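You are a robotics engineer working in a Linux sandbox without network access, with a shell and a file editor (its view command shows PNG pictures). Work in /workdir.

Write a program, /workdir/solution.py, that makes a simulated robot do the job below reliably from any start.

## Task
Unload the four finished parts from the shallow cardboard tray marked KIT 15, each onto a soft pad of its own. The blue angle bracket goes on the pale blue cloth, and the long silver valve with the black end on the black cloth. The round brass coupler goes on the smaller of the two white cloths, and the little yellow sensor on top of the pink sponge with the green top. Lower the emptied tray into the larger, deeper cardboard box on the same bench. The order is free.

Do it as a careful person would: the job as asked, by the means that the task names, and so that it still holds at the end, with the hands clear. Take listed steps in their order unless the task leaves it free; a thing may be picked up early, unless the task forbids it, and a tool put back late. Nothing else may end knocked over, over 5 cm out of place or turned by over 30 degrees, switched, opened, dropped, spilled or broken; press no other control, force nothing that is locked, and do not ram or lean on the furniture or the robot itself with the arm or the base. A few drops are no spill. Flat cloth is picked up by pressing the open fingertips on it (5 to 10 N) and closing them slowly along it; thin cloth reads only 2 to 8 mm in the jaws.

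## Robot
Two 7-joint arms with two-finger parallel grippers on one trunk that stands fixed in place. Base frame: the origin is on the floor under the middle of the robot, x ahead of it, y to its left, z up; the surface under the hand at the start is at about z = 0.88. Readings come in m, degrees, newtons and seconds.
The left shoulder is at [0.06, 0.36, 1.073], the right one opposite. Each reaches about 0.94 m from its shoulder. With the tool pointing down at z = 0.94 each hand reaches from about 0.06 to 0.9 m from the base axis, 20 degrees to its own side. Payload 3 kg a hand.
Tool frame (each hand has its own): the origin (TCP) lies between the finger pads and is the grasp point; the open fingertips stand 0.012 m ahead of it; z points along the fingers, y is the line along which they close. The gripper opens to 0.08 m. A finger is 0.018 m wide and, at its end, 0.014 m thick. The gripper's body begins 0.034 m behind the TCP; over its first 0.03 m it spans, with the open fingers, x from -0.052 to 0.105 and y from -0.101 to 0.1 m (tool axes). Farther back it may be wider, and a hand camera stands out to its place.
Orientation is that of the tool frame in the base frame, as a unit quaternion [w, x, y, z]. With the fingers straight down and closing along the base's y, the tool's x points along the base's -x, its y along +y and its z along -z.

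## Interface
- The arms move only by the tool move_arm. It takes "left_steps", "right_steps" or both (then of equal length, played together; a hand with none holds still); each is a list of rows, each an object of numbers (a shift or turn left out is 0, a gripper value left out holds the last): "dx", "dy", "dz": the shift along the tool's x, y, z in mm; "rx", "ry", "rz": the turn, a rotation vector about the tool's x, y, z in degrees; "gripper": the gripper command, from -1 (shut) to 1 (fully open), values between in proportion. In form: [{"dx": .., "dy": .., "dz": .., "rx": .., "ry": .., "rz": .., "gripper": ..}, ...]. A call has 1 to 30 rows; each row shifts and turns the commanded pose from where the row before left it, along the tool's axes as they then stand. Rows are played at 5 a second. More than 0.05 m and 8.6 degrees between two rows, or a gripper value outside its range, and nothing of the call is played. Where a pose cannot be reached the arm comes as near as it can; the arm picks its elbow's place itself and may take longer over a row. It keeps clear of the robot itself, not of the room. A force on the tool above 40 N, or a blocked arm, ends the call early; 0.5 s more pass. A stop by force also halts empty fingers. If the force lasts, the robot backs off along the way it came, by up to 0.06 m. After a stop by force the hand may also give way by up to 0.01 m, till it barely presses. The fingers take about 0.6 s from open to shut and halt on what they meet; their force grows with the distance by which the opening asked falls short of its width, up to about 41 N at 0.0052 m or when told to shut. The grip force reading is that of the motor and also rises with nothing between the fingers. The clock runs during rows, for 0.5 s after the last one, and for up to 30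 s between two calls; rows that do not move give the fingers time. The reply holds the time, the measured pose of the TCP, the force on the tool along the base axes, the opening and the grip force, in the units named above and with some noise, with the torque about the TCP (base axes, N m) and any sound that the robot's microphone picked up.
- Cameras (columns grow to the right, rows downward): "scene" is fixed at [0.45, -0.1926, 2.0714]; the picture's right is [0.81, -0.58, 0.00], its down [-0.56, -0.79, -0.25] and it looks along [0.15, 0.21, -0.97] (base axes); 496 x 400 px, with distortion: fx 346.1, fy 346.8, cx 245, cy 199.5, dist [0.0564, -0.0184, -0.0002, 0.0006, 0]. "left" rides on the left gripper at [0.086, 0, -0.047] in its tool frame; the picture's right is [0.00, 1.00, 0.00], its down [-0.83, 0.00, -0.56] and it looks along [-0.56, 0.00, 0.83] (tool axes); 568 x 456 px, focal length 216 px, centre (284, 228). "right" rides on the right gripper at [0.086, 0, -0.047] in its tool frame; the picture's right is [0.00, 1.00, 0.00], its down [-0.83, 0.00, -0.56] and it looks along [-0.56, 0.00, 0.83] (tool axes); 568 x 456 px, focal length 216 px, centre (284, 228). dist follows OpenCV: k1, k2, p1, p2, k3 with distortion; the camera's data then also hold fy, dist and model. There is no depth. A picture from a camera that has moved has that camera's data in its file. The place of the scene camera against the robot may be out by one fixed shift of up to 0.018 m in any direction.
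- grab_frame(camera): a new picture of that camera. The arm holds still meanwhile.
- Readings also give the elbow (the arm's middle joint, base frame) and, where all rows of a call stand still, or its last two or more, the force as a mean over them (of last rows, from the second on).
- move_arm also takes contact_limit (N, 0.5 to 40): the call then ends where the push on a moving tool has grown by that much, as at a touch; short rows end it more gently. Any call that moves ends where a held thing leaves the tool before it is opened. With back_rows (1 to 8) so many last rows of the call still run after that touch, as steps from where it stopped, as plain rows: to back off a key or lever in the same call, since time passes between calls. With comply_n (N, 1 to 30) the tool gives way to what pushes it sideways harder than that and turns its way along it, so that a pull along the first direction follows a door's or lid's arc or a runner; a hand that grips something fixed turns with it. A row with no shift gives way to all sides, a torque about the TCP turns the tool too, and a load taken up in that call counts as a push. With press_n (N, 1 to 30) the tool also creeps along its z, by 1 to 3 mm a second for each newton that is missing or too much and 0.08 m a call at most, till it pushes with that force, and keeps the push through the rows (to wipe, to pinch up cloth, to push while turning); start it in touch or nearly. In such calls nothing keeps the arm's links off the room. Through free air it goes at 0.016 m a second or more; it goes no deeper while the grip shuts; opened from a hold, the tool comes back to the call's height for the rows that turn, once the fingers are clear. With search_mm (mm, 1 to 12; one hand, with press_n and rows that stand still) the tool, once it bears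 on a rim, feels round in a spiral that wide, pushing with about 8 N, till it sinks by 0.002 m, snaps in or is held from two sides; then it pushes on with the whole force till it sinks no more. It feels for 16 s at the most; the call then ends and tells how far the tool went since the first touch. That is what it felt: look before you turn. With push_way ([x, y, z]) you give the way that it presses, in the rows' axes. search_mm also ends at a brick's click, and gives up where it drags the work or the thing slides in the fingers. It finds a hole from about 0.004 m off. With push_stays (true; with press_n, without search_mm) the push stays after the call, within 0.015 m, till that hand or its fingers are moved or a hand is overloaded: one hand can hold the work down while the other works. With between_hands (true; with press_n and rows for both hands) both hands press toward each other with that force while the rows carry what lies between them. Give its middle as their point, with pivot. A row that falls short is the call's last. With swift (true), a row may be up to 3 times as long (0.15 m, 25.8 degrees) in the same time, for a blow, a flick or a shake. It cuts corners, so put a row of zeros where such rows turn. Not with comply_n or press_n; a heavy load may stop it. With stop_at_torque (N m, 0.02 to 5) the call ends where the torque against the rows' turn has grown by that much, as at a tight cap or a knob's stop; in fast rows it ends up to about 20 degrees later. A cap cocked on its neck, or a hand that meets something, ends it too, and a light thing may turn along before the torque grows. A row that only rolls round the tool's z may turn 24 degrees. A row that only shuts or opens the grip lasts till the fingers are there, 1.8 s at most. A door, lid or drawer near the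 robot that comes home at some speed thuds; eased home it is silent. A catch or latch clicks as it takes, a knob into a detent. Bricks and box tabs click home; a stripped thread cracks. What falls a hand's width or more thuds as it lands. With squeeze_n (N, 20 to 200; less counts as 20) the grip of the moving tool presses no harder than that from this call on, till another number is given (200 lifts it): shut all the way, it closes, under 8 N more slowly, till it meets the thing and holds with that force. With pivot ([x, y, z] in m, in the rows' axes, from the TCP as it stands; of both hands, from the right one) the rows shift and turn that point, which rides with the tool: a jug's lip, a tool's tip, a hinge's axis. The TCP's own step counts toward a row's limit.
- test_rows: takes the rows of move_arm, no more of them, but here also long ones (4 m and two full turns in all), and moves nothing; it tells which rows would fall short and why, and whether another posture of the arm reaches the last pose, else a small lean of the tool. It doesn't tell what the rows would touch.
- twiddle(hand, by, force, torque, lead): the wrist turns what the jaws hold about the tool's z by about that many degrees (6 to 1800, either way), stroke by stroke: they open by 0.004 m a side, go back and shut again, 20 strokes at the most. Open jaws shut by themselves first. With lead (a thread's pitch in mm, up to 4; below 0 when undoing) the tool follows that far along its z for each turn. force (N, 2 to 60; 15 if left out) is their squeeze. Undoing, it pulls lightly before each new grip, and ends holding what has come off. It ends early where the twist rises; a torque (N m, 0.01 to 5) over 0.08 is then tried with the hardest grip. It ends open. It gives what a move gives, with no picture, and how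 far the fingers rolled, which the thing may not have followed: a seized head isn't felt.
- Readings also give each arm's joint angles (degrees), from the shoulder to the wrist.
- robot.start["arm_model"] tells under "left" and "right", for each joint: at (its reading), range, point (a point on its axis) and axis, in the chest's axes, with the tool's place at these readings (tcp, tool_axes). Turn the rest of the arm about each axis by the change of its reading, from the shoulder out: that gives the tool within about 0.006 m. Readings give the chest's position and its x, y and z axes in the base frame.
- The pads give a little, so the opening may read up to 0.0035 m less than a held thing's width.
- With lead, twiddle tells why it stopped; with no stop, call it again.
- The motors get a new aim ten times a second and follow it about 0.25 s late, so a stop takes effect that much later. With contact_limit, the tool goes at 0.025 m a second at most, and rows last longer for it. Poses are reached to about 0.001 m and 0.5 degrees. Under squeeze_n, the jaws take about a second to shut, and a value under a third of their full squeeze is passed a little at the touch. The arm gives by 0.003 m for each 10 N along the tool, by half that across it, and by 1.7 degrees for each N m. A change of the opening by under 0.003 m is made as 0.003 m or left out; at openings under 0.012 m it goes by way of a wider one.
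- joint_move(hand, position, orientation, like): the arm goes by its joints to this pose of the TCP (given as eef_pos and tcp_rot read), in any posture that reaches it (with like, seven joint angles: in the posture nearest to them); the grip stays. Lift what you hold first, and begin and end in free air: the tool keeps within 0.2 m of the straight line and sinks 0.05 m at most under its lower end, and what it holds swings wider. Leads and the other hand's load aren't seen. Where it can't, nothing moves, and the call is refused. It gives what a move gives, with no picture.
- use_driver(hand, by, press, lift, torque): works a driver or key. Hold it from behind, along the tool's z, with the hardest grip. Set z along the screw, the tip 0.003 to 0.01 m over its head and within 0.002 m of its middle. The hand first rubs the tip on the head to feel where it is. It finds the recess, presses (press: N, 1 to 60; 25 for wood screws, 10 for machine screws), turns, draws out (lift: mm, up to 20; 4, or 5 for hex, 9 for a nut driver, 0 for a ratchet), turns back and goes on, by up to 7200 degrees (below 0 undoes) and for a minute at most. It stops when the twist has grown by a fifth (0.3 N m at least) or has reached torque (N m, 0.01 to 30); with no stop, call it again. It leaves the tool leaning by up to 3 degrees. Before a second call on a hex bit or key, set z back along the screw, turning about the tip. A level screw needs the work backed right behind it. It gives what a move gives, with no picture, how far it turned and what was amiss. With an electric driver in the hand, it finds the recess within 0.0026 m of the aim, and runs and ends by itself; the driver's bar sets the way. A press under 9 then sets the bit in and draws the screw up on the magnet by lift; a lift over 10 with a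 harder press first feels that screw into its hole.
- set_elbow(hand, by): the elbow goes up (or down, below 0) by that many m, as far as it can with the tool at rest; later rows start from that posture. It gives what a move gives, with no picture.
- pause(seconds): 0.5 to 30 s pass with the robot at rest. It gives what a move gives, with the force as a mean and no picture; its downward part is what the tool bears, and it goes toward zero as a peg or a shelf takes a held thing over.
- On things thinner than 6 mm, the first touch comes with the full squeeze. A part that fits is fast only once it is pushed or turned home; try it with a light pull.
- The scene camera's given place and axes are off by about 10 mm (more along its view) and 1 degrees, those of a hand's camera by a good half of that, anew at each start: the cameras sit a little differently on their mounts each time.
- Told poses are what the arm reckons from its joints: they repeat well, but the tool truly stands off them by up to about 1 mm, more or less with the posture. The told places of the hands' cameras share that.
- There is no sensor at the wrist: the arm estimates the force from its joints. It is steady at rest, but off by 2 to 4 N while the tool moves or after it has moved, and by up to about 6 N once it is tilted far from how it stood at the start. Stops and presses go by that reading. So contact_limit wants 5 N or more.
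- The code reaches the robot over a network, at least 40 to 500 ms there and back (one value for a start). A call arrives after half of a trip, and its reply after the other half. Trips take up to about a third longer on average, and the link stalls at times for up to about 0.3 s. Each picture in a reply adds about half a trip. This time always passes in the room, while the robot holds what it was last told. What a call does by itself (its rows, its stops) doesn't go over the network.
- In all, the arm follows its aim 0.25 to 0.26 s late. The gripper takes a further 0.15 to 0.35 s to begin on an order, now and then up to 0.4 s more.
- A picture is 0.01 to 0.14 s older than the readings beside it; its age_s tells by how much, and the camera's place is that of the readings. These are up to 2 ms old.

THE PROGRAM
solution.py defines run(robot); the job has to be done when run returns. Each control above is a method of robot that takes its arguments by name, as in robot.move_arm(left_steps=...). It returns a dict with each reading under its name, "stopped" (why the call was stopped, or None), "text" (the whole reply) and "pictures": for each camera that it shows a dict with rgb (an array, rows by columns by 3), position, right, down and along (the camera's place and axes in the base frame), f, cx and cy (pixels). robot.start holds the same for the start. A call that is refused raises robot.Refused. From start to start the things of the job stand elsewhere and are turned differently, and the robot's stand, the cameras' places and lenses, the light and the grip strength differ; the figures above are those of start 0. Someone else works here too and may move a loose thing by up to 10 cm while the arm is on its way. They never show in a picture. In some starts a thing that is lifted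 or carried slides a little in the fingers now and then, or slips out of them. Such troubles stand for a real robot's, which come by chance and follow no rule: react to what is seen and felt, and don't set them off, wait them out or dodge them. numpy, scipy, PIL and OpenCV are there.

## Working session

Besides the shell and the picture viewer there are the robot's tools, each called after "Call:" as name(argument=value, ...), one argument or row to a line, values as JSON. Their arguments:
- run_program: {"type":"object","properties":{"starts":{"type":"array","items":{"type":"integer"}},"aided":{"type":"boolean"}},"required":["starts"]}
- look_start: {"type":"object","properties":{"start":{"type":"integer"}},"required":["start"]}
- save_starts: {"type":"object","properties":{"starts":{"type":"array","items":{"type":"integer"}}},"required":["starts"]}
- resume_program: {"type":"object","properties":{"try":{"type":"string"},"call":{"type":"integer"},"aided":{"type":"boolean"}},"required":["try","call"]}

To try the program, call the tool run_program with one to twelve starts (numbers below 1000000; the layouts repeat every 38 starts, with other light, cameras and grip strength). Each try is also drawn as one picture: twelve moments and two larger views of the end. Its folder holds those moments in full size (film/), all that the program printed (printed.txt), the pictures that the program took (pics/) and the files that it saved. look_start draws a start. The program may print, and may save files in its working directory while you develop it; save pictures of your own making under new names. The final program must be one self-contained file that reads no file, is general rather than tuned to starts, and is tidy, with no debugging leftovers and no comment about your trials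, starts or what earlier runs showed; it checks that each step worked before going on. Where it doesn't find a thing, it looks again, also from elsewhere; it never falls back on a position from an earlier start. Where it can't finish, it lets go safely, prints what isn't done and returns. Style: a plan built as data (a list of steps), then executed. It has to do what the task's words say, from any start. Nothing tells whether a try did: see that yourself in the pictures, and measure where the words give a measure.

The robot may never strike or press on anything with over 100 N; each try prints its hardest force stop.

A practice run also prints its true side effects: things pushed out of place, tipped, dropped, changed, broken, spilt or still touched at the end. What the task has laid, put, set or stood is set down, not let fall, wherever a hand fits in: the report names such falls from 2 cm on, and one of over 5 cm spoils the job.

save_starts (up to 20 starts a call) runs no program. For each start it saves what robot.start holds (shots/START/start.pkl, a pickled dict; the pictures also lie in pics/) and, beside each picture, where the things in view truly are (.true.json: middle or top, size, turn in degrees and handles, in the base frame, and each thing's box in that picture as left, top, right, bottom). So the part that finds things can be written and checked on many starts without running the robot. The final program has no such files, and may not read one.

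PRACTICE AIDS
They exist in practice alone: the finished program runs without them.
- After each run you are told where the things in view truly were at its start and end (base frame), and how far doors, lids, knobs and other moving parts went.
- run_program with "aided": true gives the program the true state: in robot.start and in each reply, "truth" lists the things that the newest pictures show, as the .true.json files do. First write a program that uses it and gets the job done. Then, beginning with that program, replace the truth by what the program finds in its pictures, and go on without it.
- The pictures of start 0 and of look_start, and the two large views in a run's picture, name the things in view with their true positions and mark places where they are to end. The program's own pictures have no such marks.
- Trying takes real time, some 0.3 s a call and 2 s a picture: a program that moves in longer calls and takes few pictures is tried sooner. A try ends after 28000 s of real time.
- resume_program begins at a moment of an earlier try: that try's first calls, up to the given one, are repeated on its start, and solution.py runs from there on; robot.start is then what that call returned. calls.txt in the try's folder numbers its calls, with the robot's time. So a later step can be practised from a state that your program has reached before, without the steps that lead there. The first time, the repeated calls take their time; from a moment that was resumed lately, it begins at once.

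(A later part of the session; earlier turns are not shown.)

```bash
cd /workdir; cat dev/p4.py
```

```text
# ---------------------------------------------------------------------------------------- planning

# Where a thing may be gripped, in its own frame: the block, a point (mm), the closing direction, the width (mm); a cost.
Site = namedtuple('Site', 'block point axis width cost')
SITES = {
    'bracket': [Site(1, (0, 22.5, 30), Y, 5, 0), Site(0, (0, -10, 2.5), Z, 5, 0),
                Site(1, (0, 22.5, 20), X, 60, 1), Site(0, (0, 0, 2.5), X, 60, 1)],
    'valve': [Site(0, (-2, 0, 15), Y, 30, 0.5), Site(0, (-2, 0, 17), Z, 40, 0.7)],
    'coupler': [Site(0, (0, 0, 26), turn(Z, a) @ X, 25, 0.4) for a in np.radians(range(0, 180, 15))],
    'sensor': [Site(0, (-6, 0, 18), Y, 26, 0.4), Site(0, (-6, 0, 11), Z, 22, 0.4),
               Site(0, (0, 5, 18), X, 54, 3), Site(0, (0, -5, 18), X, 54, 3)],
    'tray': [Site(1, (0, -88, 35), Y, 4, 0), Site(2, (0, 88, 35), Y, 4, 0),
             Site(3, (-118, 0, 35), X, 4, 0), Site(4, (118, 0, 35), X, 4, 0)],
}
# How high a thing is carried; depths of the TCP under its top and plays of the open fingers, each with a cost;
# how far past the expected touch it is lowered; the squeeze (N).
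Handling = namedtuple('Handling', 'rise depths plays overshoot squeeze')
PART = Handling(0.06, ((0.018, 0), (0.011, 0.3), (0.004, 0.9)), ((0.011, 0), (0.007, 0.4), (0.005, 1.4)), 0.012, 200)
HANDLING = dict.fromkeys(SITES, PART) | {'tray': Handling(0.12, ((0.006, 0),), ((0.007, 0), (0.016, 0.5)), 0, 200)}
LEANS = np.radians([0, 6, 12, 18, 25, 32, 40, 50, 58, -6, -12, -20, -30, -40])
# The cost of each quarter turn by which the sensor ends off its foot; the other parts may lie as they fell.
TIPPED = 30
FURNITURE_MARGIN = 0.01

# A grip, a set-down or a viewpoint: the tool's pose, and the posture at which the way down to it begins.
Stance = namedtuple('Stance', 'cost arm pose above')
# What a hand holds or is about to hold: the thing's pose in the tool frame and where it lay, its width there,
# and the opening that goes around it.
Hold = namedtuple('Hold', 'name inside origin width opening')
# A way to slide a thing: the stance in which it is touched, the hold if it is gripped, the shift, all that it moves.
Slide = namedtuple('Slide', 'cost stance hold shift names')


def cost_of(stance):
    return stance.cost if stance else np.inf


def nearest_rest(shape, pose):
    return max(shape.rests, key=lambda rest: rest[2] @ pose[2, :3])


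def load_spheres(hold):
    """Points along the edges of a held thing, in the tool frame, as spheres without size."""
    points = apply(hold.inside, SHAPES[hold.name].edge_points)
    return np.c_[points, np.zeros(len(points))]


class Room:
    """The bench, the given things on it and the bulk of the other arm, for measuring clearances."""

    def __init__(self, things, other=None):
        self.blocks = [(pose, block, FURNITURE_MARGIN if name == 'mixer' else 0)
                       for name, pose in things.items() for block in SHAPES[name].blocks if 'cloth' not in name]
        self.things, self.other = things, other

    def without(self, *names):
        return Room({name: pose for name, pose in self.things.items() if name not in names}, self.other)

    def clearance(self, centres, radii):
        """For each set of spheres, the least distance to anything."""
        least = centres[..., 2] - BENCH
        low, high = centres.reshape(-1, 3).min(0), centres.reshape(-1, 3).max(0)
        for pose, block, margin in self.blocks:
            corners = apply(pose, block.corners)
            if np.maximum(corners.min(0) - high, low - corners.max(0)).max() < 0.12:
                outside = np.abs((centres - pose[:3, 3]) @ pose[:3, :3] - block.centre) - block.half
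                distance = np.linalg.norm(np.maximum(outside, 0), axis=-1) + np.minimum(outside.max(-1), 0)
                least = np.minimum(least, distance - margin)
        return (least - radii).min(-1)

    def tool_clearance(self, poses, spheres):
        return self.clearance(apply(poses, spheres[:, :3]), spheres[:, 3])

    def arm_clearance(self, arm, joints):
        bulk = arm.bulk(joints)
        least = self.clearance(bulk[..., :len(arm.radii), :], arm.radii)
        if self.other is not None:
            least = np.minimum(least, np.linalg.norm(bulk[..., None, :] - self.other, axis=-1).min((-1, -2)) - 0.15)
        return least

    def hides(self, eye, points):
        return np.min([crossings(eye, points, pose, block) for pose, block, _ in self.blocks], 0) < 1


def stances(arm, room, poses, costs, rise):
    """The stances in which the arm reaches the tool poses from rise above them, clear of everything, cheapest first."""
    index, swivels = np.tile(np.arange(len(poses)), len(SWIVELS)), np.repeat(SWIVELS, len(poses))
    low, reached = arm.solve(poses[index], arm.first_guess(poses[index], swivels))
    index, low = index[reached], low[reached]
    if len(index):
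        above, reached = arm.solve(raised(poses[index], rise), low, 8)
        free = np.minimum(room.arm_clearance(arm, low), room.arm_clearance(arm, above))
        totals = costs[index] + 3 * shortfall(free, 0.04) + arm.strain(above) + 0.04 * np.abs(above - arm.joints).sum(1)
        usable = reached & (free > 0.003) & (np.abs(above - low).max(1) < 0.7)
        yield from (Stance(totals[k], arm, poses[index[k]], above[k]) for k in totals.argsort() if usable[k])


def best_stance(arm, room, poses, costs, hand, rise=0, load=None):
    """The cheapest of the tool poses that the arm can reach, with room for the hand and its load on the way down."""
    poses, costs, best = np.reshape(poses, (-1, 4, 4)), np.array(costs, float), None
    order = costs.argsort()
    order = order[np.linalg.norm(poses[order, :3, 3] - WRIST * poses[order, :3, 2] - arm.shoulder, axis=1) < REACH]
    for batch in (order[first:first + 100] for first in range(0, len(order), 100)):
        if costs[batch[0]] >= cost_of(best):
            break
        batch = batch[room.tool_clearance(poses[batch], hand) > 0.001]
        for stance in stances(arm, room, poses[batch], costs[batch], rise) if len(batch) else ():
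            if stance.cost >= cost_of(best):
                break
            way = moved(stance.pose, np.linspace(0, rise, 6)[:, None] * Z)
            clear = room.tool_clearance(way, hand).min()
            if load is not None:
                clear = min(clear, room.tool_clearance(raised(way, 0.008), load).min())
            cost = stance.cost + 3 * shortfall(clear, 0.007)
            if clear > 0.001 and cost < cost_of(best):
                best = stance._replace(cost=cost)
    return best


def grips(arm, room, name, pose):
    """The best ways for an arm to grip a thing as it lies, and nothing with it, for each site and lean: stance and hold."""
    shape, handling, groups = SHAPES[name], HANDLING[name], {}
    up, others = nearest_rest(shape, pose)[2], room.without(name)
    for number, site in enumerate(SITES[name]):
        axis, point = pose[:3, :3] @ site.axis, np.array([site.point]) / 1000
        top, bottom = ((shape.blocks[site.block].corners - point) @ up).max(), ((shape.corners - point) @ up).min()
        if abs(axis[2]) > 0.6 or top < bottom + 0.018:
            continue
        for sign, lean, (depth, cost) in product((1, -1), LEANS, handling.depths):
            along = unit(axis[2] * axis - Z)
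            rotation = np.c_[np.cross(sign * axis, along), sign * axis, along] @ turn(Y, lean)
            place = apply(pose, point + max(top - depth, bottom + 0.018) * up)[0]
            kind = (site.width / 1000, lean, sign, 0 if name == 'coupler' else number)
            groups.setdefault(kind, []).append((frame(rotation, place), site.cost + cost + (lean / 0.6) ** 2))
    options = []
    for (width, *_), rows in groups.items():
        poses, costs = map(np.array, zip(*rows))
        best = None, None
        for play, penalty in handling.plays:
            if costs.min() + penalty < cost_of(best[0]):
                opening = min(width + 2 * play, FULL_OPENING)
                alone = others.tool_clearance(poses, jaw_spheres(opening)) > 0
                stance = best_stance(arm, room, poses[alone], costs[alone] + penalty, hand_spheres(opening), handling.rise)
                if cost_of(stance) < cost_of(best[0]):
                    best = stance, Hold(name, np.linalg.inv(stance.pose) @ pose, pose, width, opening)
        options += [best] if best[0] else []
    return sorted(options, key=lambda option: option[0].cost)


def attitudes(hold, tilts=(0, -4, 4, -8, 8)):
    """Rotations in which a held thing may touch down, each with a cost: as it lay or, the sensor, turned onto its foot.

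    It may also be tipped a little between the pads."""
    shape, closing, along = SHAPES[hold.name], hold.inside[1, :3], hold.inside[2, :3]
    rests = [(nearest_rest(shape, hold.origin), 0)]
    if hold.name == 'sensor':
        rests = [(rest, TIPPED * (1 - rest[2, 2])) for rest in shape.rests if rest[2] @ along < -0.3]
    return [(rest @ turn(closing, np.radians(tilt)), cost + (tilt / 3) ** 2) for rest, cost in rests for tilt in tilts]


def landings_on_pad(hold, pad_name, pad):
    """Poses for a held part on its pad, with costs that favour the pad's middle."""
    shape, high, landings = SHAPES[hold.name], SHAPES[pad_name].high, []
    shifts = [np.zeros(3)] + [turn(Z, angle) @ X * share * high[:2].min()
                              for share in (0.2, 0.4, 0.6) for angle in np.radians([90, 140, 180, 220, 270])]
    for (rotation, cost), yaw, shift in product(attitudes(hold), heading(pad) + np.radians(range(0, 360, 15)), shifts):
        pose = shape.lying(turn(Z, yaw) @ rotation, *(pad[:3, 3] + shift)[:2], BENCH + high[2])
        border = (high - np.abs((apply(pose, shape.corners) - pad[:3, 3]) @ pad[:3, :3]))[:, :2].min()
        offset = np.linalg.norm(shift) / high[:2].min()
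        if border > 0:
            landings.append((pose, cost + (offset / 0.3) ** 2 + 1.5 * shortfall(border, 0.015)))
    return landings


def landings_in_box(hold, box):
    """Poses for the tray in the box. The far edge goes down first, so that the hand's body stays above the rim."""
    gripped = np.linalg.inv(hold.inside)[:3, 3]
    side = np.eye(3)[np.abs(gripped[:2]).argmax()] * np.sign(gripped)
    landings = []
    for yaw, tilt, back, aside in product((0, np.pi), np.radians([3, 4, 5, 6, 8]), (0.008, 0.012, 0.016), (0, -0.01, 0.01)):
        level = box[:3, :3] @ turn(Z, yaw)
        x, y, _ = box[:3, 3] + level @ (aside * np.cross(Z, side) - back * side)
        landings.append((SHAPES['tray'].lying(level @ turn(np.cross(side, Z), tilt), x, y, BENCH + SHEET),
                         (2 * gripped @ side * tilt / 0.025) ** 2 + (aside / 0.02) ** 2 + ((back - 0.012) / 0.01) ** 2))
    return landings


def landings_aside(hold, things):
    """Poses for a held thing on bare bench, with costs that favour places which both arms reach well."""
    shape = SHAPES[hold.name]
    spots = bench_spots(things['mixer'], 0.04)
    margins = [(shape.radius + 0.05, 0), (shape.radius + 0.015, 2)]
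    return [(shape.lying(turn(Z, yaw) @ rotation, x, y, BENCH), tipped + cost + 10 * np.hypot(x - BETWEEN_ARMS[0], y))
            for margin, cost in margins for x, y, _ in spots[is_bare(things, spots, margin, hold.name)]
            for rotation, tipped in attitudes(hold, [0]) for yaw in np.radians(range(0, 360, 30))]


def set_down(arm, room, hold, landings):
    poses = np.reshape([pose for pose, _ in landings], (-1, 4, 4)) @ np.linalg.inv(hold.inside)
    return best_stance(arm, room, poses, [cost for _, cost in landings], hand_spheres(hold.opening),
                       HANDLING[hold.name].rise, load_spheres(hold))


def bench_spots(mixer, spacing):
    """A grid of points over the stretch of bench where the job lies."""
    x, y = np.mgrid[-0.36:0.3:spacing, -0.12:1.11:spacing].reshape(2, -1)
    return apply(mixer, np.c_[x, y, np.zeros_like(x)])


def distance_from(shape, pose, points):
    """How far points lie from a thing, or from the space over it."""
    level = points * (1, 1, 0) + apply(pose, shape.middle[None]) * Z
    outside = np.abs(apply(np.linalg.inv(pose), level) - shape.middle) - (shape.high - shape.middle)
    return np.linalg.norm(np.maximum(outside, 0), axis=1)


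def is_bare(things, points, margin, *ignored):
    """Which points on the bench lie more than the margin from the things, and from its edges."""
    local = apply(np.linalg.inv(things['mixer']), points)
    bare = (local[:, 0] > margin - 0.4) & (local[:, 0] < 0.32 - margin) & (local[:, 1] < 1.15 - margin)
    for name, pose in things.items():
        if name not in ignored:
            bare &= distance_from(SHAPES[name], pose, points) > margin
    return bare


def best_pull(arm, things, cargo):
    """A way to slide the tray, with its cargo, by one wall toward the robot."""
    tray, best = things['tray'], None
    around = Room(things).without('tray', *cargo)
    rim = apply(tray, SHAPES['tray'].edges[0][:, 0]) * (1, 1, 0) + BENCH * Z

    def remoteness(shift):
        return np.linalg.norm((tray[:3, 3] + shift - BETWEEN_ARMS)[:2])

    for grip, hold in grips(arm, Room(things), 'tray', tray):
        normal = unit(grip.pose[:3, 1] * (1, 1, 0))
        shifts = [turn(Z, a) @ normal * length for a in np.radians([-35, -18, 0, 18, 35])
                  for length in np.arange(-0.21, 0.22, 0.03)]
        for shift in sorted(shifts, key=remoteness):
            cost = 0.3 * grip.cost + 20 * remoteness(shift)
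            if cost >= cost_of(best) or remoteness(shift) > remoteness(0) - 0.04:
                break
            swept = (rim + np.linspace(0.3, 1, 5)[:, None, None] * shift).reshape(-1, 3)
            if (is_bare(things, swept, 0.012, 'tray', *cargo).all()
                    and best_stance(arm, around, moved(grip.pose, shift), [0], hand_spheres(hold.opening), PART.rise)):
                best = Slide(cost, grip, hold, shift, ('tray', *cargo))
    return best


def best_press(arm, things, name):
    """A stance from which the shut fingertips come down on the top of a part."""
    shape, pose, poses, costs = SHAPES[name], things[name], [], []
    for block, yaw, lean in product(shape.blocks, np.radians(range(0, 360, 30)), np.radians([0, 15, -15, 30, 45])):
        corners = apply(pose, block.corners)
        poses.append(frame(turn(Z, heading(pose) + yaw) @ DOWN @ turn(Y, lean),
                           (*corners.mean(0)[:2], corners[:, 2].max() + 0.02)))
        costs.append(30 * np.linalg.norm(block.centre - shape.middle) + (lean / 0.3) ** 2)
    return best_stance(arm, Room(things), poses, costs, hand_spheres(0), PART.rise)


def drags(press, things, name):
    """Ways to slide a hemmed-in part under the fingertips, one to each side, those into the open first."""
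    around, hand = Room(things).without(name), hand_spheres(0)
    outline = apply(things[name], SHAPES[name].edge_points)
    outline[:, 2] = outline[:, 2].min() + 0.004

    def crowding(shift):
        return -sum(around.clearance(outline + shift + height * Z, 0) for height in (0.033, 0.1))

    def is_free(shift):
        way = np.linspace(0, 1, 6)[:, None] * shift
        free = around.clearance(outline + way[:, None], 0)
        return (free[1:].min() > min(free[0], 0.002)
                and around.tool_clearance(moved(press.pose, way - 0.008 * Z), hand).min() > -0.001
                and best_stance(press.arm, around, moved(press.pose, shift), [0], hand, PART.rise))

    slides = []
    for angles in np.radians(range(0, 360, 20)).reshape(-1, 3):
        shifts = sorted((turn(Z, angle) @ X * length for angle in angles for length in (0.07, 0.04, 0.02)), key=crowding)
        shift = next(filter(is_free, shifts), None)
        slides += [] if shift is None else [Slide(crowding(shift), press, None, shift, (name,))]
    return sorted(slides, key=cost_of)


def spheres_in_flight(arm):
    """The hand and what it holds."""
    hand = hand_spheres(arm.opening)
    return np.r_[hand, load_spheres(arm.hold)] if arm.hold else hand


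def overhang(arm):
    """How far a wide load sticks out to one side of the hand, as a shift in the tool frame. It hides that side."""
    aside = apply(arm.hold.inside, SHAPES[arm.hold.name].middle[None])[0, 1] if arm.hold else 0
    return aside * Y * (abs(aside) > 0.05)


def lookout(arm, room, stance):
    """The posture, near the start of the way down to a stance, from which the camera sees past the load."""
    start, aside = arm.tool_at(stance.above), overhang(arm)
    if not aside.any():
        return stance.above
    shifts = np.array([share * start[:3, :3] @ aside + up * Z for share, up in product((1, 0.5, 0), (0.06, 0.12))])
    found = best_stance(arm, room, moved(start, shifts), range(len(shifts)),
                        spheres_in_flight(arm) + (0, 0, 0, 0.015))
    return (found or stance).above


def viewpoint(arm, room, point, height, earlier=()):
    """A stance from which the arm's camera sees a point from about that height, and not from an earlier place."""
    poses, costs = [], []
    for yaw, slant, scale in product(np.radians(range(0, 360, 30)), np.radians([8, 20, 32, 42]), (1, 1.3, 1.7)):
        rotation = turn(Z, yaw) @ DOWN
        eye = point + scale * height * (Z + np.tan(slant) * rotation[:, 0])
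        if not room.hides(eye, point[None])[0]:
            poses.append(frame(rotation, eye + rotation @ (overhang(arm) - NOMINAL_MOUNT[:3, 3])))
            costs.append(slant ** 2 + 2 * (scale - 1) + 2 * sum(shortfall(np.linalg.norm(eye - e), 0.15) for e in earlier))
    return best_stance(arm, room, poses, costs, spheres_in_flight(arm) + (0, 0, 0, 0.025))


def parking_place(arm, room):
    """A stance high up and far out on the arm's own side."""
    places = list(product((0.36, 0.44, 0.52), (0.5, 0.44, 0.38, 0.32, 0.26, 0.2)))
    poses = np.array([frame(DOWN, (x, y * arm.outward, BENCH + 0.33)) for x, y in places])
    return best_stance(arm, room, poses, np.array([4 * x - 12 * y for x, y in places]),
                       hand_spheres(FULL_OPENING) + (0, 0, 0, 0.03))


def waypoints(arm, goal, count=400):
    """Random postures around the straight way to the goal, with the tool turned as it is on that way."""
    spread = np.linspace(0.12, 1, count)[:, None]
    seeds = arm.joints + RANDOM.choice([0, 0.25, 0.5, 0.75, 1], (count, 1)) * (goal - arm.joints)
    shifts = 0.32 * spread * RANDOM.uniform((-1, -1, -0.4), 1, (count, 3))
    poses = moved(arm.tool_at(seeds), np.maximum(shifts, (-1, -1, 0)))
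    seeds[:, 2:3] += RANDOM.choice([0, 0, -0.8, 0.8], (count, 1)) * spread
    postures, reached = arm.solve(poses, seeds)
    return postures[reached & (np.abs(postures - seeds).max(1) < 1.5)]


def route(arm, room, goal, shunned=()):
    """Postures that lead to the goal by straight joint moves, clear of everything and no higher than need be.

    The TCP passes over none of the shunned things. None if no such way is found."""
    spheres = spheres_in_flight(arm)

    def clearances(joints):
        tool = arm.tool_at(joints)
        return np.column_stack([room.arm_clearance(arm, joints), room.tool_clearance(tool, spheres)]
                               + [distance_from(shape, pose, tool[:, :3, 3]) - 0.03 for shape, pose in shunned])

    def is_clear(one, other):
        return (clearances(np.linspace(one, other, int(np.abs(other - one).sum() / 0.1) + 3)) > needed).all()

    nodes = np.array([arm.joints, goal])
    needed = np.minimum(clearances(nodes).min(0) - 0.003, 0.018)
    if is_clear(*nodes):
        return [goal]
    nodes = np.r_[nodes, waypoints(arm, goal)]
    nodes = nodes[(clearances(nodes) > 0.02).all(1) | (np.arange(len(nodes)) < 2)]
    places = arm.tool_at(nodes)[:, :3, 3]
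    heights = places[:, 2] - BENCH
    lengths, checked = cdist(places, places) + 0.05 * cdist(nodes, nodes) + (heights + heights[:, None]) / 2 + 0.1, set()
    for _ in range(600):
        onward, path = dijkstra(lengths, indices=1, return_predecessors=True)[1], [0]
        while path[-1] not in (1, -9999):
            path.append(onward[path[-1]])
        if path[-1] != 1:
            break
        for leg in sorted(set(zip(path, path[1:])) - checked, key=min):
            if not is_clear(*nodes[list(leg)]):
                lengths[leg] = lengths[leg[::-1]] = 0
                break
            checked.add(leg)
        else:
            return list(nodes[path[1:]])
    return None
```

```bash
cd /workdir; cat dev/p6.py
```

```text
# ----------------------------------------------------------------------------------------- the job

Step = namedtuple('Step', 'thing goal')
PLAN = [
    Step('bracket', 'blue cloth'),
    Step('valve', 'black cloth'),
    Step('coupler', 'small white cloth'),
    Step('sensor', 'sponge'),
    Step('tray', 'box'),
]
ATTEMPTS, ROUNDS, DETOURS, SLIDES = 5, 4, 2, 3
# Costs of a transfer: worth pulling the tray nearer for, worth dragging the part for; of a stop to grip it anew.
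AWKWARD, HARD, DETOUR = 5.5, 8, 20
# Forces (N): of a light press, of a touch, of something in the way, and of something in the way of a sliding tray.
PRESS, TOUCH, BUMP, DRAG = 4, 6, 9, 20

# A thing's way to a goal: the grip and the hold with which it is carried.
Transfer = namedtuple('Transfer', 'cost grip hold goal')


class Job:
    """Carries out the steps of the plan, checking each move by sight and by feel."""

    def __init__(self, robot):
        self.robot, self.bench = robot, Bench()
        self.arms = [Arm(robot, side) for side in ('left', 'right')]
        self.parking, self.eyes, self.missed_grips = {}, {}, []
        self.detours, self.slides = Counter(), Counter()

    # Moving about

    def other(self, arm):
        return self.arms[arm is self.arms[0]]

    def parked(self, arm):
        if arm not in self.parking:
            self.parking[arm] = parking_place(arm, Room({'mixer': self.bench.things['mixer']}))
        return self.parking[arm].above if self.parking[arm] else arm.joints

    def room(self, arm, *ignored):
        """What an arm has to keep clear of while the other one is parked."""
        other = self.other(arm)
        return Room(self.bench.without(arm.hold and arm.hold.name, *ignored), other.bulk(self.parked(other)))

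    def travel(self, arm, posture):
        """Move to a posture. If there is a way round, a part is not carried over what it could be lost in."""
        if np.abs(posture - arm.joints).max() > np.radians(3):
            other, held = self.other(arm), arm.hold and arm.hold.name
            room = Room(self.bench.without(held), other.bulk(other.joints))
            shunned = [(SHAPES[name], self.bench.things[name]) for name in ('box', 'mixer') if held in PARTS]
            way = route(arm, room, posture, shunned) or route(arm, room, posture)
            if not way:
                raise Trouble(f'the {arm.side} arm has no clear way')
            for joints in way:
                arm.swing(joints)

    def park(self, arm):
        self.travel(arm, self.parked(arm))

    def approach(self, stance):
        self.park(self.other(stance.arm))
        self.travel(stance.arm, stance.above)

    def effort(self, stance):
        """The cost of a stance, with that of first parking the other arm."""
        other = stance and self.other(stance.arm)
        return cost_of(stance) + 0.5 * bool(other and np.abs(other.joints - self.parked(other)).max() > 0.1)

    # Looking

    def survey(self):
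        """Look all round by rolling the wrists alone, as the room is not known yet; calibrate on what is seen."""
        views = [View(self.robot.start['pictures'][arm.side], arm.camera, arm.opening) for arm in self.arms]
        for angles in ((-100, 200, -100), (-50, 100, -50)):
            for count, angle in enumerate(angles, 1):
                rows = [{'rz': angle / 10}] * 10
                reply = self.robot.move_arm(left_steps=rows, right_steps=rows)
                for arm in self.arms:
                    arm.read(reply)
                    views += [arm.look()] if count < len(angles) else []
            for arm in self.arms:
                own = [view for view in views if view.camera is arm.camera]
                arm.camera.balance(own)
                align_on_pads(arm.camera, own)
            self.calibrate(views)
            mixer, evidence = guess_mixer(views)
            if evidence > 8:
                break
        else:
            raise Trouble('the ink mixer, which tells where the bench stands, is not in sight')
        self.bench.things['mixer'] = mixer
        for names in (SEARCH_ORDER[:5], SEARCH_ORDER):
            for name in names:
                self.bench.locate(name, views)
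            self.calibrate(views)
        self.bench.things['mixer'] = fit(views, SHAPES['mixer'], mixer, freedoms=np.eye(6)[:2]).pose
        for name in SEARCH_ORDER:
            if not self.bench.knows(name) and name != 'large white cloth':
                self.find(name, views)

    def calibrate(self, views):
        things = {name: self.bench.things[name] for name in SEARCH_ORDER[:5] if self.bench.knows(name)}
        calibrate([arm.camera for arm in self.arms], views, things, self.bench.blocks)
        self.bench.things.update(things)

    def look(self, arm, *wanted):
        view = arm.look()
        if arm.hold:
            self.check_seat(arm, view)
            view.blank_out(SHAPES[arm.hold.name], self.bench.things[arm.hold.name])
        self.bench.update(view, wanted, arm.hold and arm.hold.name)
        return view

    def look_at(self, point, height, eyes=()):
        """Take a picture of a point from above, away from the given places; a hand that holds something does so itself."""
        arms = [arm for arm in self.arms if arm.hold] or self.arms
        stance = min((viewpoint(arm, self.room(arm), point, height, eyes) for arm in arms), key=self.effort)
        if not stance:
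            return None
        self.approach(stance)
        if not stance.arm.hold and stance.arm.opening < FULL_OPENING - 0.005:
            stance.arm.set_fingers(FULL_OPENING)
        return self.look(stance.arm)

    def find(self, name, earlier=()):
        """Look for a thing where it was last seen, then at the nearest stretches of bench not seen yet.

        It takes two views to tell how a fallen thing lies."""
        bench, views, eyes = self.bench, [], self.eyes.setdefault(name, [])
        least = 2 if name in bench.fallen else 1
        spots = bench_spots(bench.things['mixer'], 0.05) + 0.02 * Z
        anchor = name if name in bench.things else 'tray' if name in PARTS and bench.knows('tray') else None
        centre = bench.middle(anchor) * (1, 1, 0) + (BENCH + 0.05) * Z if anchor else BETWEEN_ARMS
        targets = [centre] * 2 if anchor else []
        open_spots = spots[np.linalg.norm(spots - centre, axis=1).argsort()]
        open_spots = open_spots[is_bare({'mixer': bench.things['mixer']}, open_spots, 0.02)]
        for _ in range(12):
            for view in [*earlier, *views]:
                open_spots = open_spots[~self.shows(view, open_spots)] if len(open_spots) else open_spots
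            if not targets and not len(open_spots):
                break
            target, open_spots = (targets.pop(), open_spots) if targets else (open_spots[0], open_spots[1:])
            view = self.look_at(target, 0.17 + SHAPES[name].radius * 0.8, eyes[-4:])
            if view:
                views.append(view)
                eyes.append(view.pose()[:3, 3])
                if len(views) >= least and (bench.locate(name, views)
                                            or len(views) > least and bench.locate(name, views[-least:])):
                    return
        raise Trouble(f'the {name} was not found')

    def shows(self, view, points):
        """Which of the points the view shows well."""
        eye = view.pose()[:3, 3]
        in_picture = cv2.erode(view.unobstructed(), np.ones((31, 31)), borderValue=0)
        return ((sample(in_picture, view.project(points).clip(-9, 2000)) > 0.5) & (unit(eye - points)[:, 2] > 0.7)
                & ~Room(self.bench.without(*PARTS, 'sponge', *self.bench.doubtful)).hides(eye, points))

    def make_sure_of(self, *names):
        for name in names:
            if not self.bench.knows(name):
                self.find(name)

    def check_seat(self, arm, view):
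        """See how the held thing sits now: it may have slid down or turned between the pads."""
        shape, pose, closing = SHAPES[arm.hold.name], arm.pose @ arm.hold.inside, arm.pose[:3, 1]
        slid = fit([view], shape, pose, (), (12, 8, 5, 3), np.array([[*Z, 0, 0, 0], [0, 0, 0, *closing]]))
        if slid.match > max(judge([view], shape, pose).match + 0.25, ELSEWHERE.match):
            pose = slid.pose
            arm.hold = arm.hold._replace(inside=np.linalg.inv(arm.pose) @ pose)
        self.bench.things[arm.hold.name] = pose

    # Choosing

    def best_transfer(self, name, goal):
        """The grip with which a thing is most easily both taken up and set down: at its goal or, failing that, aside."""
        options = [(grip.cost + self.bad_luck(grip), grip, hold) for arm in self.arms
                   for grip, hold in grips(arm, self.room(arm), name, self.bench.things[name])]
        places, best = {goal: 0, ASIDE: DETOUR} if self.detours[name] < DETOURS else {goal: 0}, None
        for place, (cost, grip, hold) in product(places, sorted(options, key=lambda option: option[0])):
            if cost + places[place] < cost_of(best):
                landing = set_down(grip.arm, self.room(grip.arm, name), hold, self.bench.landings(hold, place))
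                best = min(best, Transfer(cost + places[place] + cost_of(landing), grip, hold, place), key=cost_of)
        return best

    def bad_luck(self, grip):
        """A cost for trying a grip again that has failed."""
        return 1.5 * sum(np.abs(grip.pose - pose)[:3, 3].max() < 0.015 and gap(grip.pose, pose)[1] < 0.15 for pose in self.missed_grips)

    def cost_after(self, slide, step):
        """What a step's transfer would cost after a slide."""
        before = self.bench.things
        self.bench.things = before | {name: moved(before[name], slide.shift) for name in slide.names}
        cost, self.bench.things = cost_of(self.best_transfer(*step)), before
        return cost

    # Handling

    def take_hold(self, grip, hold):
        """Go to a grip, look once more, come down around the thing and close the fingers on it."""
        arm, name, handling = grip.arm, hold.name, HANDLING[hold.name]
        self.approach(grip)
        arm.set_fingers(hold.opening)
        self.look(arm, name)
        if not self.bench.knows(name):
            raise Trouble(f'the {name} is no longer where it was')
        pose = self.bench.things[name]
        if name == 'coupler' and pose[2, 2] * hold.origin[2, 2] > 0.9:
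            pose = frame(hold.origin[:3, :3], pose[:3, 3])
        target = pose @ np.linalg.inv(hold.inside)
        distance, angle = gap(target, grip.pose)
        hand = hand_spheres(hold.opening) - (0, 0, 0, 0.001)
        if (distance > 0.02 or angle > 0.3 or self.room(arm, name).tool_clearance(target, jaw_spheres(hold.opening)) < -0.002
                or not best_stance(arm, self.room(arm), target, [0], hand, handling.rise)):
            raise Trouble(f'the {name} lies differently now')
        arm.line(raised(target, 0.05))
        if arm.line(target, contact_limit=BUMP):
            arm.set_fingers(0, squeeze_n=handling.squeeze)
            arm.hold = hold._replace(inside=np.linalg.inv(arm.pose) @ pose, origin=pose)
            if self.has_hold(arm) and arm.opening < hold.width + 0.004:
                return arm
        arm.hold = hold
        self.release(arm)
        self.bench.doubtful.add(name)
        self.missed_grips.append(target)
        raise Trouble(f'the grip on the {name} failed')

    def has_hold(self, arm):
        return arm.opening > max(arm.hold.width - 0.009, 0.0004)

    def release(self, arm):
        """Open the fingers and draw the hand straight up."""
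        hold, arm.hold = arm.hold, None
        arm.set_fingers(hold.opening)
        arm.line(raised(arm.pose, np.clip(BENCH + 0.16 - arm.pose[2, 3], 0, HANDLING[hold.name].rise)))

    def lose(self, arm):
        """Give up a hold, and note where the thing is to be looked for."""
        name = arm.hold.name
        self.bench.things[name] = self.bench.settled(name, arm.pose @ arm.hold.inside)
        self.bench.doubtful.add(name)
        self.release(arm)

    def check_hold(self, arm):
        """If the held thing has slipped out, give up this attempt."""
        if arm.stopped:
            arm.read(self.robot.pause(seconds=0.7))
        if not self.has_hold(arm):
            name = arm.hold.name
            self.bench.fallen.add(name)
            self.lose(arm)
            raise Trouble(f'the {name} slipped out of the fingers')

    def lower(self, arm, target):
        """Lower the held thing till it rests. Tells whether it came to rest where it should."""
        handling = HANDLING[arm.hold.name]
        arm.line(raised(target, handling.rise - 0.012))
        if not arm.stopped and arm.line(raised(target, 0.014), contact_limit=BUMP):
            for _ in range(2):
                arm.line(raised(target, -handling.overshoot), speed=0.012, contact_limit=TOUCH)
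                if arm.pose[2, 3] < target[2, 3] + 0.005 or not self.has_hold(arm):
                    break
        touched, height = arm.stopped, arm.pose[2, 3] - target[2, 3]
        self.check_hold(arm)
        return height < 0.014 and bool(touched or not handling.overshoot)

    def try_landing(self, arm, goal):
        """Carry the held thing to its goal, see that the goal is still there, and lower it. Tells whether it rests."""
        name, watched = arm.hold.name, [goal] if goal in SHAPES else []
        self.make_sure_of(*watched)
        hold, before = arm.hold, dict(self.bench.things)
        stance = set_down(arm, self.room(arm), hold, self.bench.landings(hold, goal))
        if not stance:
            raise Trouble(f'the {name} cannot be set down as it is held')
        self.travel(arm, lookout(arm, self.room(arm), stance))
        self.look(arm, *watched)
        if arm.hold is not hold or not all(map(self.bench.knows, watched)):
            return False
        target = stance.pose
        for other in watched:
            target = self.bench.things[other] @ np.linalg.inv(before[other]) @ target
        if gap(target, stance.pose)[0] > 0.008 or gap(target, stance.pose)[1] > 0.1:
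            return False
        self.travel(arm, stance.above)
        if self.lower(arm, target):
            return True
        arm.line(raised(arm.pose, max(arm.tool_at(stance.above)[2, 3] - arm.pose[2, 3], 0)))
        self.bench.doubtful.update(watched)
        return False

    def put_down(self, arm, goal):
        name = arm.hold.name
        for _ in range(ATTEMPTS):
            try:
                if self.try_landing(arm, goal):
                    self.bench.things[name] = self.bench.settled(name, arm.pose @ arm.hold.inside)
                    self.bench.fallen.discard(name)
                    self.release(arm)
                    return
            except Trouble:
                if arm.hold:
                    self.check_hold(arm)
                raise
        raise Trouble(f'the {name} could not be set down')

    def let_go(self):
        """Put back whatever a hand still holds; if there is no way to, lower it onto what lies below."""
        for arm in self.arms:
            try:
                if arm.hold:
                    self.put_down(arm, BACK)
            except Trouble as trouble:
                print(trouble)
            if arm.hold:
                arm.line(raised(arm.pose, BENCH - arm.pose[2, 3]), contact_limit=TOUCH)
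                self.lose(arm)

    def drag(self, slide):
        """Slide a part with the shut fingertips pressed on its top. Tells the shift."""
        arm, press = slide.stance.arm, slide.stance.pose
        self.approach(slide.stance)
        arm.set_fingers(0)
        arm.line(raised(press, 0.025))
        arm.line(raised(press, -0.018), speed=0.02, contact_limit=TOUCH)
        start = arm.pose
        if arm.stopped and start[2, 3] < press[2, 3] + 0.003:
            arm.line(moved(start, slide.shift), speed=0.02, press_n=PRESS)
        shift = (arm.pose - start)[:3, 3]
        arm.line(raised(arm.pose, PART.rise))
        return shift

    def pull(self, slide):
        """Slide the tray by one of its walls. Tells the shift."""
        arm = self.take_hold(slide.stance, slide.hold)
        start = arm.pose
        arm.line(moved(start, slide.shift), contact_limit=DRAG)
        shift = (arm.pose - start)[:3, 3]
        self.release(arm)
        return shift

    def ease(self, step, cost):
        """Slide the step's thing, or the tray with it, if that makes its transfer cheaper. Tells whether it did."""
        things, cargo, slides = self.bench.things, self.bench.cargo(), []
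        if step.thing in ('tray', *cargo):
            slides.append(min((best_pull(arm, things, cargo) for arm in self.arms), key=cost_of))
        if step.thing in PARTS and cost > HARD:
            press = min((best_press(arm, things, step.thing) for arm in self.arms), key=cost_of)
            slides += drags(press, things, step.thing) if press else []
        slide = min((slide._replace(cost=self.cost_after(slide, step)) for slide in slides if slide), key=cost_of, default=None)
        if not slide or not (slide.cost < cost - 1 or cost == np.inf) or self.slides[step.thing] == SLIDES:
            return False
        self.slides[step.thing] += 1
        shift = self.pull(slide) if slide.hold else self.drag(slide)
        for name in slide.names:
            self.bench.things[name] = self.bench.settled(name, moved(self.bench.things[name], shift))
        self.bench.doubtful.add(slide.names[0])
        self.find(slide.names[0])
        return True

    def move(self, step):
        """Carry a thing to its goal or, where no arm can do that well in one go, make it easier first."""
        transfer = self.best_transfer(*step)
        if cost_of(transfer) > AWKWARD and self.ease(step, cost_of(transfer)):
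            return
        if not transfer:
            self.bench.doubtful.add(step.thing)
            raise Trouble(f'there is no way to carry the {step.thing} to the {step.goal}')
        arm = self.take_hold(transfer.grip, transfer.hold)
        self.bench.fresh.clear()
        arm.line(raised(arm.pose, HANDLING[step.thing].rise))
        self.check_hold(arm)
        self.put_down(arm, transfer.goal)
        if transfer.goal == ASIDE:
            self.detours[step.thing] += 1
        self.look(arm, step.thing)

    def carry_out(self, step):
        """Do a step, unless it is done. A thing that fell onto its goal is taken up and set down properly."""
        for attempt in range(ATTEMPTS + 1):
            try:
                self.let_go()
                self.make_sure_of(*step)
                done = self.bench.holds(step) and (step.thing not in self.bench.fallen or attempt > 2)
                if done or attempt == ATTEMPTS or step.thing == 'tray' and self.bench.cargo():
                    return
                self.move(step)
            except Trouble as trouble:
                print(trouble)

    def inspect(self, step):
        """Look at a finished step once more from above, unless it has been seen since the last move."""
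        if self.bench.holds(step) and not self.bench.fresh.issuperset(step):
            view = self.look_at(self.bench.middle(step.goal) + 0.04 * Z, 0.13 + SHAPES[step.goal].radius * 0.8)
            if view:
                self.bench.update(view, step)

    def withdraw(self):
        self.let_go()
        for arm in self.arms:
            self.park(arm)


def run(robot):
    job = Job(robot)
    try:
        job.survey()
        for _ in range(ROUNDS):
            for step in PLAN:
                job.carry_out(step)
            for step in reversed(PLAN):
                job.inspect(step)
            if all(map(job.bench.holds, PLAN)):
                break
    except Trouble as trouble:
        print(trouble)
    if 'mixer' in job.bench.things:
        try:
            job.withdraw()
        except Trouble as trouble:
            print(trouble)
    for step in PLAN:
        print(f'{"done" if job.bench.holds(step) else "NOT done"}: {step.thing} to the {step.goal}')
```

```bash
cd /workdir; sed -n 118,138p dev/p2.py; cat dev/mock.py; cat dev/zlog.py; cat dev/zsab.py
```

```text
        free = np.min([crossings(camera[:3, 3], apply(camera, rays), pose, block) for block in shape.blocks], 0) > 1
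        self.mask *= cv2.resize(cv2.erode(np.float32(free).reshape(rows.shape), np.ones((5, 5))), (width, height))

    def trace(self, material, points, directions, outward, reach):
        """Search across a model's outline for where the material ends or, failing that, where its shade changes.

        Distances in the picture are counted in pixels, or in the material's grain where that is larger."""
        pixels = self.project(points)
        along = unit(self.project(points + 0.001 * directions) - pixels)
        normals = along[:, ::-1] * (1, -1)
        normals *= np.sign(((self.project(points + 0.001 * outward) - pixels) * normals).sum(1))[:, None]
        distances = np.linalg.norm(points - self.told[:3, 3], axis=1, keepdims=True)
        zoom = np.maximum(1, GRAIN[material] * self.focal / distances)
        steps = np.arange(-reach - 3, reach + 3.1, 0.5)
        lines = pixels[:, None] + steps[:, None] * (zoom * normals)[:, None]
        beside = [lines + k * (zoom * along)[:, None] for k in (-1.5, 0, 1.5)]
        profile = np.dstack([np.mean([sample(image, line) for line in beside], 0)
                             for image in (self.likeness(material), self.features)])
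        inside, outside = (cv2.filter2D(profile, -1, kernel)[:, 6:-6] for kernel in (EDGE_SIDE, EDGE_SIDE[:, ::-1]))
        change, steps = inside - outside, steps[6:-6]
        contrast = np.maximum(np.linalg.norm(change[..., 1:] * FEATURE_WEIGHTS, axis=2) - 0.04, 0)
"""logic test without physics or pictures: python dev/mock.py layout:seed ... (seed 0 = no disturbance)"""
import sys,traceback; sys.path.insert(0,'/workdir/dev')
import t7, lib
from t7 import *
class Fake:
    def __init__(s,arm): s.p=arm.pose@NOMINAL_MOUNT
    def pose(s): return s.p
    def blank_out(s,*a): pass
def episode(s,seed,verbose=False):
    rng=np.random.default_rng(seed*100+s); W=Bench(); W.things=layout(s); r=R(); r.start=U.load(s); log=[]; st=dict(held=None,worst=(1,''),n=0,moved=not seed,slips=2*(seed%2),zmax=0)
    lib.print=lambda *a:log.append(' '.join(map(str,a)))
    def free(n,p):
        sh=SHAPES[n]; pts=apply(p,sh.edge_points)
        if n in PARTS: return Room(W.without(n)).clearance(pts+.004*Z,0)>.0005 and is_bare({'mixer':W.things['mixer']},pts,0).all()
        return is_bare(W.without(n,*PARTS),pts*(1,1,0)+BENCH*Z,.005).all()
    def person(n):
        for _ in range(200):
            d=turn(Z,rng.uniform(0,7))@X*rng.uniform(.04,.1); p=moved(W.things[n],d)
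            if free(n,p) and (n not in W.cargo() or W.covers('tray',apply(p,SHAPES[n].middle[None])[0])):
                for c in W.cargo()*(n=='tray'): W.things[c]=moved(W.things[c],d)
                W.things[n]=p; st['moved']=True; log.append('<%s moved %s>'%(n,d[:2].round(2))); return
    def noisy(n): 
        p=W.things[n]; return shifted(SHAPES[n],p,np.r_[rng.normal(0,.001,2),0,0,0,rng.normal(0,.0015/SHAPES[n].radius)])@p
    def see(job,n): job.bench.things[n]=noisy(n); job.bench.doubtful.discard(n); job.bench.fresh.add(n)
    def check(arm,qs,what):
        h=st['held']; room=Room(W.without(h and h[0]),job.other(arm).bulk(job.other(arm).joints)); c=min(room.arm_clearance(arm,qs).min(),room.tool_clearance(arm.tool_at(qs),hand_spheres(arm.opening)).min() if what=='swing' else 1)
        if c<st['worst'][0]: st['worst']=(round(c,3),what)
    def put(arm,q):
        arm.joints=q; arm.pose=arm.tool_at(q); arm.stopped=None; st['n']+=1
        if st['held'] and st['held'][2] is arm: W.things[st['held'][0]]=arm.pose@st['held'][1]
    def swing(arm,q):
        qs=np.linspace(arm.joints,q,20); h=st['held']
        if h and h[2] is arm and st['slips'] and rng.random()<.3:
            k=rng.integers(1,20); put(arm,qs[k]); n=h[0]; sh=SHAPES[n]
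            for _ in range(50):
                p=W.settled(n,frame(turn(Z,rng.uniform(0,7))@sh.rests[rng.integers(len(sh.rests))] if n in PARTS and rng.random()<.5 else W.things[n][:3,:3],W.things[n][:3,3]+rng.normal(0,.02,3)))
                if free(n,p):
                    W.things[n]=p; st['held']=None; st['slips']-=1; arm.opening=0; arm.stopped='left'; raise Trouble('slip')
        check(arm,qs,'swing'); put(arm,q); st['zmax']=max(st['zmax'],arm.pose[2,3]*bool(h))
    def line(arm,goal,speed=0,contact_limit=None,press_n=None,**k):
        h=st['held']; stop=None
        if contact_limit and h and contact_limit<15:
            p=goal@h[1]; d=apply(W.settled(h[0],p),SHAPES[h[0]].corners)[:,2].min()-apply(p,SHAPES[h[0]].corners)[:,2].min()
            if d>0: goal=raised(goal,d); stop='touch'
        under=[n for n in PARTS if distance_from(SHAPES[n],W.things[n],arm.pose[None,:3,3])[0]<.001]
        if contact_limit==TOUCH and not h and under: goal=raised(goal,.01); stop='touch'
        if press_n: W.things[under[0]]=moved(W.things[under[0]],(goal-arm.pose)[:3,3]); log.append('<drag %s>'%under[0])
        if contact_limit==20:
            log.append('<pull>')
            for c in W.cargo(): W.things[c]=moved(W.things[c],(goal-arm.pose)[:3,3])
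        q,ok=arm.solve(goal[None],arm.joints[None])
        if not ok[0]: log.append('<line marginal>')
        check(arm,np.linspace(arm.joints,q[0],5),'line'); put(arm,q[0]); arm.stopped=stop; return not stop
    def fingers(arm,o,**k):
        if st['held'] and o>0: n=st['held'][0]; W.things[n]=W.settled(n,W.things[n]); st['held']=None
        arm.opening=o
        if k and np.linalg.norm((W.things[st['want'].name]-job.bench.things[st['want'].name])[:3,3])<.008:
            n=st['want'].name; st['held']=(n,np.linalg.inv(arm.pose)@W.things[n],arm); arm.opening=st['want'].width
    job=Job(r); r.pause=lambda **k:None
    for a in job.arms: a.swing=swing.__get__(a); a.line=line.__get__(a); a.set_fingers=fingers.__get__(a); a.look=lambda a=a:Fake(a); a.read=lambda x:None
    def update(view,wanted=(),held=None):
        for n in SEARCH_ORDER:
            if n!=held and (n in wanted or np.linalg.norm(view.pose()[:3,3]-W.middle(n))<.25): see(job,n)
    job.bench.update=update; job.check_seat=lambda a,v:job.bench.things.update({a.hold.name:a.pose@a.hold.inside})
    job.find=lambda n,e=():(job.look_at(W.middle(n)*(1,1,0)+.93*Z,.17+SHAPES[n].radius*.8),see(job,n))
    def survey(): job.bench.things={n:noisy(n) for n in W.things}; job.bench.things['mixer']=moved(W.things['mixer'],np.r_[rng.normal(0,.003,2),0])
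    job.survey=survey; take,mv=job.take_hold,job.move; when=rng.integers(5); step=[None]
    def take_hold(g,h):
        st['want']=h
        if not st['moved'] and step[0]==PLAN[when]: person(step[0][int(rng.random()<.4)])
        if verbose: log.append('[%s %s w%.0f o%.0f z%.0f cl%.1f]'%(h.name,desc(g),1000*h.width,1000*h.opening,1000*(g.pose[2,3]-BENCH),1000*job.room(g.arm).tool_clearance(moved(g.pose,np.linspace(0,.06,7)[:,None]*Z),hand_spheres(h.opening)).min()))
        return take(g,h)
    def move(x): step[0]=x; mv(x)
    job.take_hold,job.move=take_hold,move; old=lib.Job; lib.Job=lambda r:job; t=time.process_time()
    try: lib.run(r)
    except Exception: log.append(traceback.format_exc())
    lib.Job=old; ok=all(map(W.holds,PLAN)) and not st['held']
    print('%d:%d'%(s,seed),'ok' if ok else 'FAIL','n%d cpu%.0f z%.2f'%(st['n'],time.process_time()-t,st['zmax']),st['worst'] if st['worst'][0]<.004 else '',*['detours']*bool(+job.detours),*[x for x in dict.fromkeys(log) if not x.startswith('done') and x!='slip'],sep=' | ',flush=True)
    return job,W
if __name__=='__main__':
    for a in sys.argv[1:]: episode(*map(int,a.split(':')))


# ---- dev logging (not part of the final program)
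import pickle as _pickle, time as _time, traceback as _tb, builtins as _b, sys as _sys
_run, _init, _jobs, _notes, _said = run, Job.__init__, [], [], []
def _new(self, robot): _init(self, robot); _jobs.append(self)
Job.__init__ = _new
def print(*a):
    t = ' '.join(map(str, a)); _notes.append(t)
    if _said.count(t) < 2: _b.print(t)
    _said.append(t)
def _snap():
    j = _jobs[-1]; f = _sys._getframe(2); where = []
    while f: where.append(f.f_code.co_name); f = f.f_back
    s = dict(things=dict(j.bench.things), doubtful=set(j.bench.doubtful), holds=[a.hold and tuple(a.hold) for a in j.arms],
             cams=[(a.camera.offset.copy(), a.camera.grey.copy()) for a in j.arms], notes=list(_notes), cpu=_time.process_time(),
             where=where[:where.index('run')][::-1])
    _notes.clear(); return s
class _Logged:
    def __init__(s, robot):
        s._r = robot; s.start = robot.start; s.Refused = robot.Refused; s.log = [('start', {}, dict(robot.start))]
    def __getattr__(s, name):
        f = getattr(s._r, name)
        def call(**k):
            snap = _snap(); r = f(**k); s.log.append((name, k, dict(r, snap=snap)))
            return r
        return call
def run(robot):
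    L = _Logged(robot); t = _time.process_time()
    try: _run(L)
    except Exception: _tb.print_exc(file=_sys.stdout)
    finally:
        _b.print('cpu', round(_time.process_time() - t, 1)); L.log[0][2]['end'] = (lambda: _snap())(); _pickle.dump(L.log, open('log.pkl', 'wb'))


# ---- dev only: drop each thing once at an awkward place
_put, _dropped = Job.put_down, set()
def _sab(job, arm, goal):
    name = arm.hold.name; rng = np.random.default_rng(int(abs(arm.pose[0, 3]) * 1e6)); things = job.bench.things
    if name in _dropped or goal not in SHAPES: return _put(job, arm, goal)
    _dropped.add(name); mid = apply(arm.pose @ arm.hold.inside, SHAPES[name].middle[None])[0]
    for _ in range(30):
        if name == 'tray':
            box = things['box'][:3, 3]; spot = box + (mid - box) * rng.uniform(0.1, 0.6) + rng.normal(0, .02, 3); what = 'box'
        elif name == 'sensor' and rng.random() < .5:
            spot = apply(things['sponge'], np.array([[0, rng.choice([-1, 1]) * rng.uniform(.025, .04), 0]]))[0]; what = 'sponge edge'
        else:
            loc = apply(np.linalg.inv(things['tray']), mid[None])[0]; k = int(rng.random() < .4)
            loc[k] = np.sign(loc[k]) * ((.118, .088)[k] + rng.uniform(-.018, .01)); spot = apply(things['tray'], loc[None])[0]; what = 'wall'
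        pose = moved(arm.pose, (spot - mid) * (1, 1, 0)); st = best_stance(arm, job.room(arm), pose, [0], spheres_in_flight(arm))
        if st: break
    job.travel(arm, st.above); job.bench.fallen.add(name); arm.hold = arm.hold._replace(opening=max(arm.hold.opening, .06)); job.lose(arm)
    raise Trouble(f'<dropped {name} on {what}>')
Job.put_down = _sab
```

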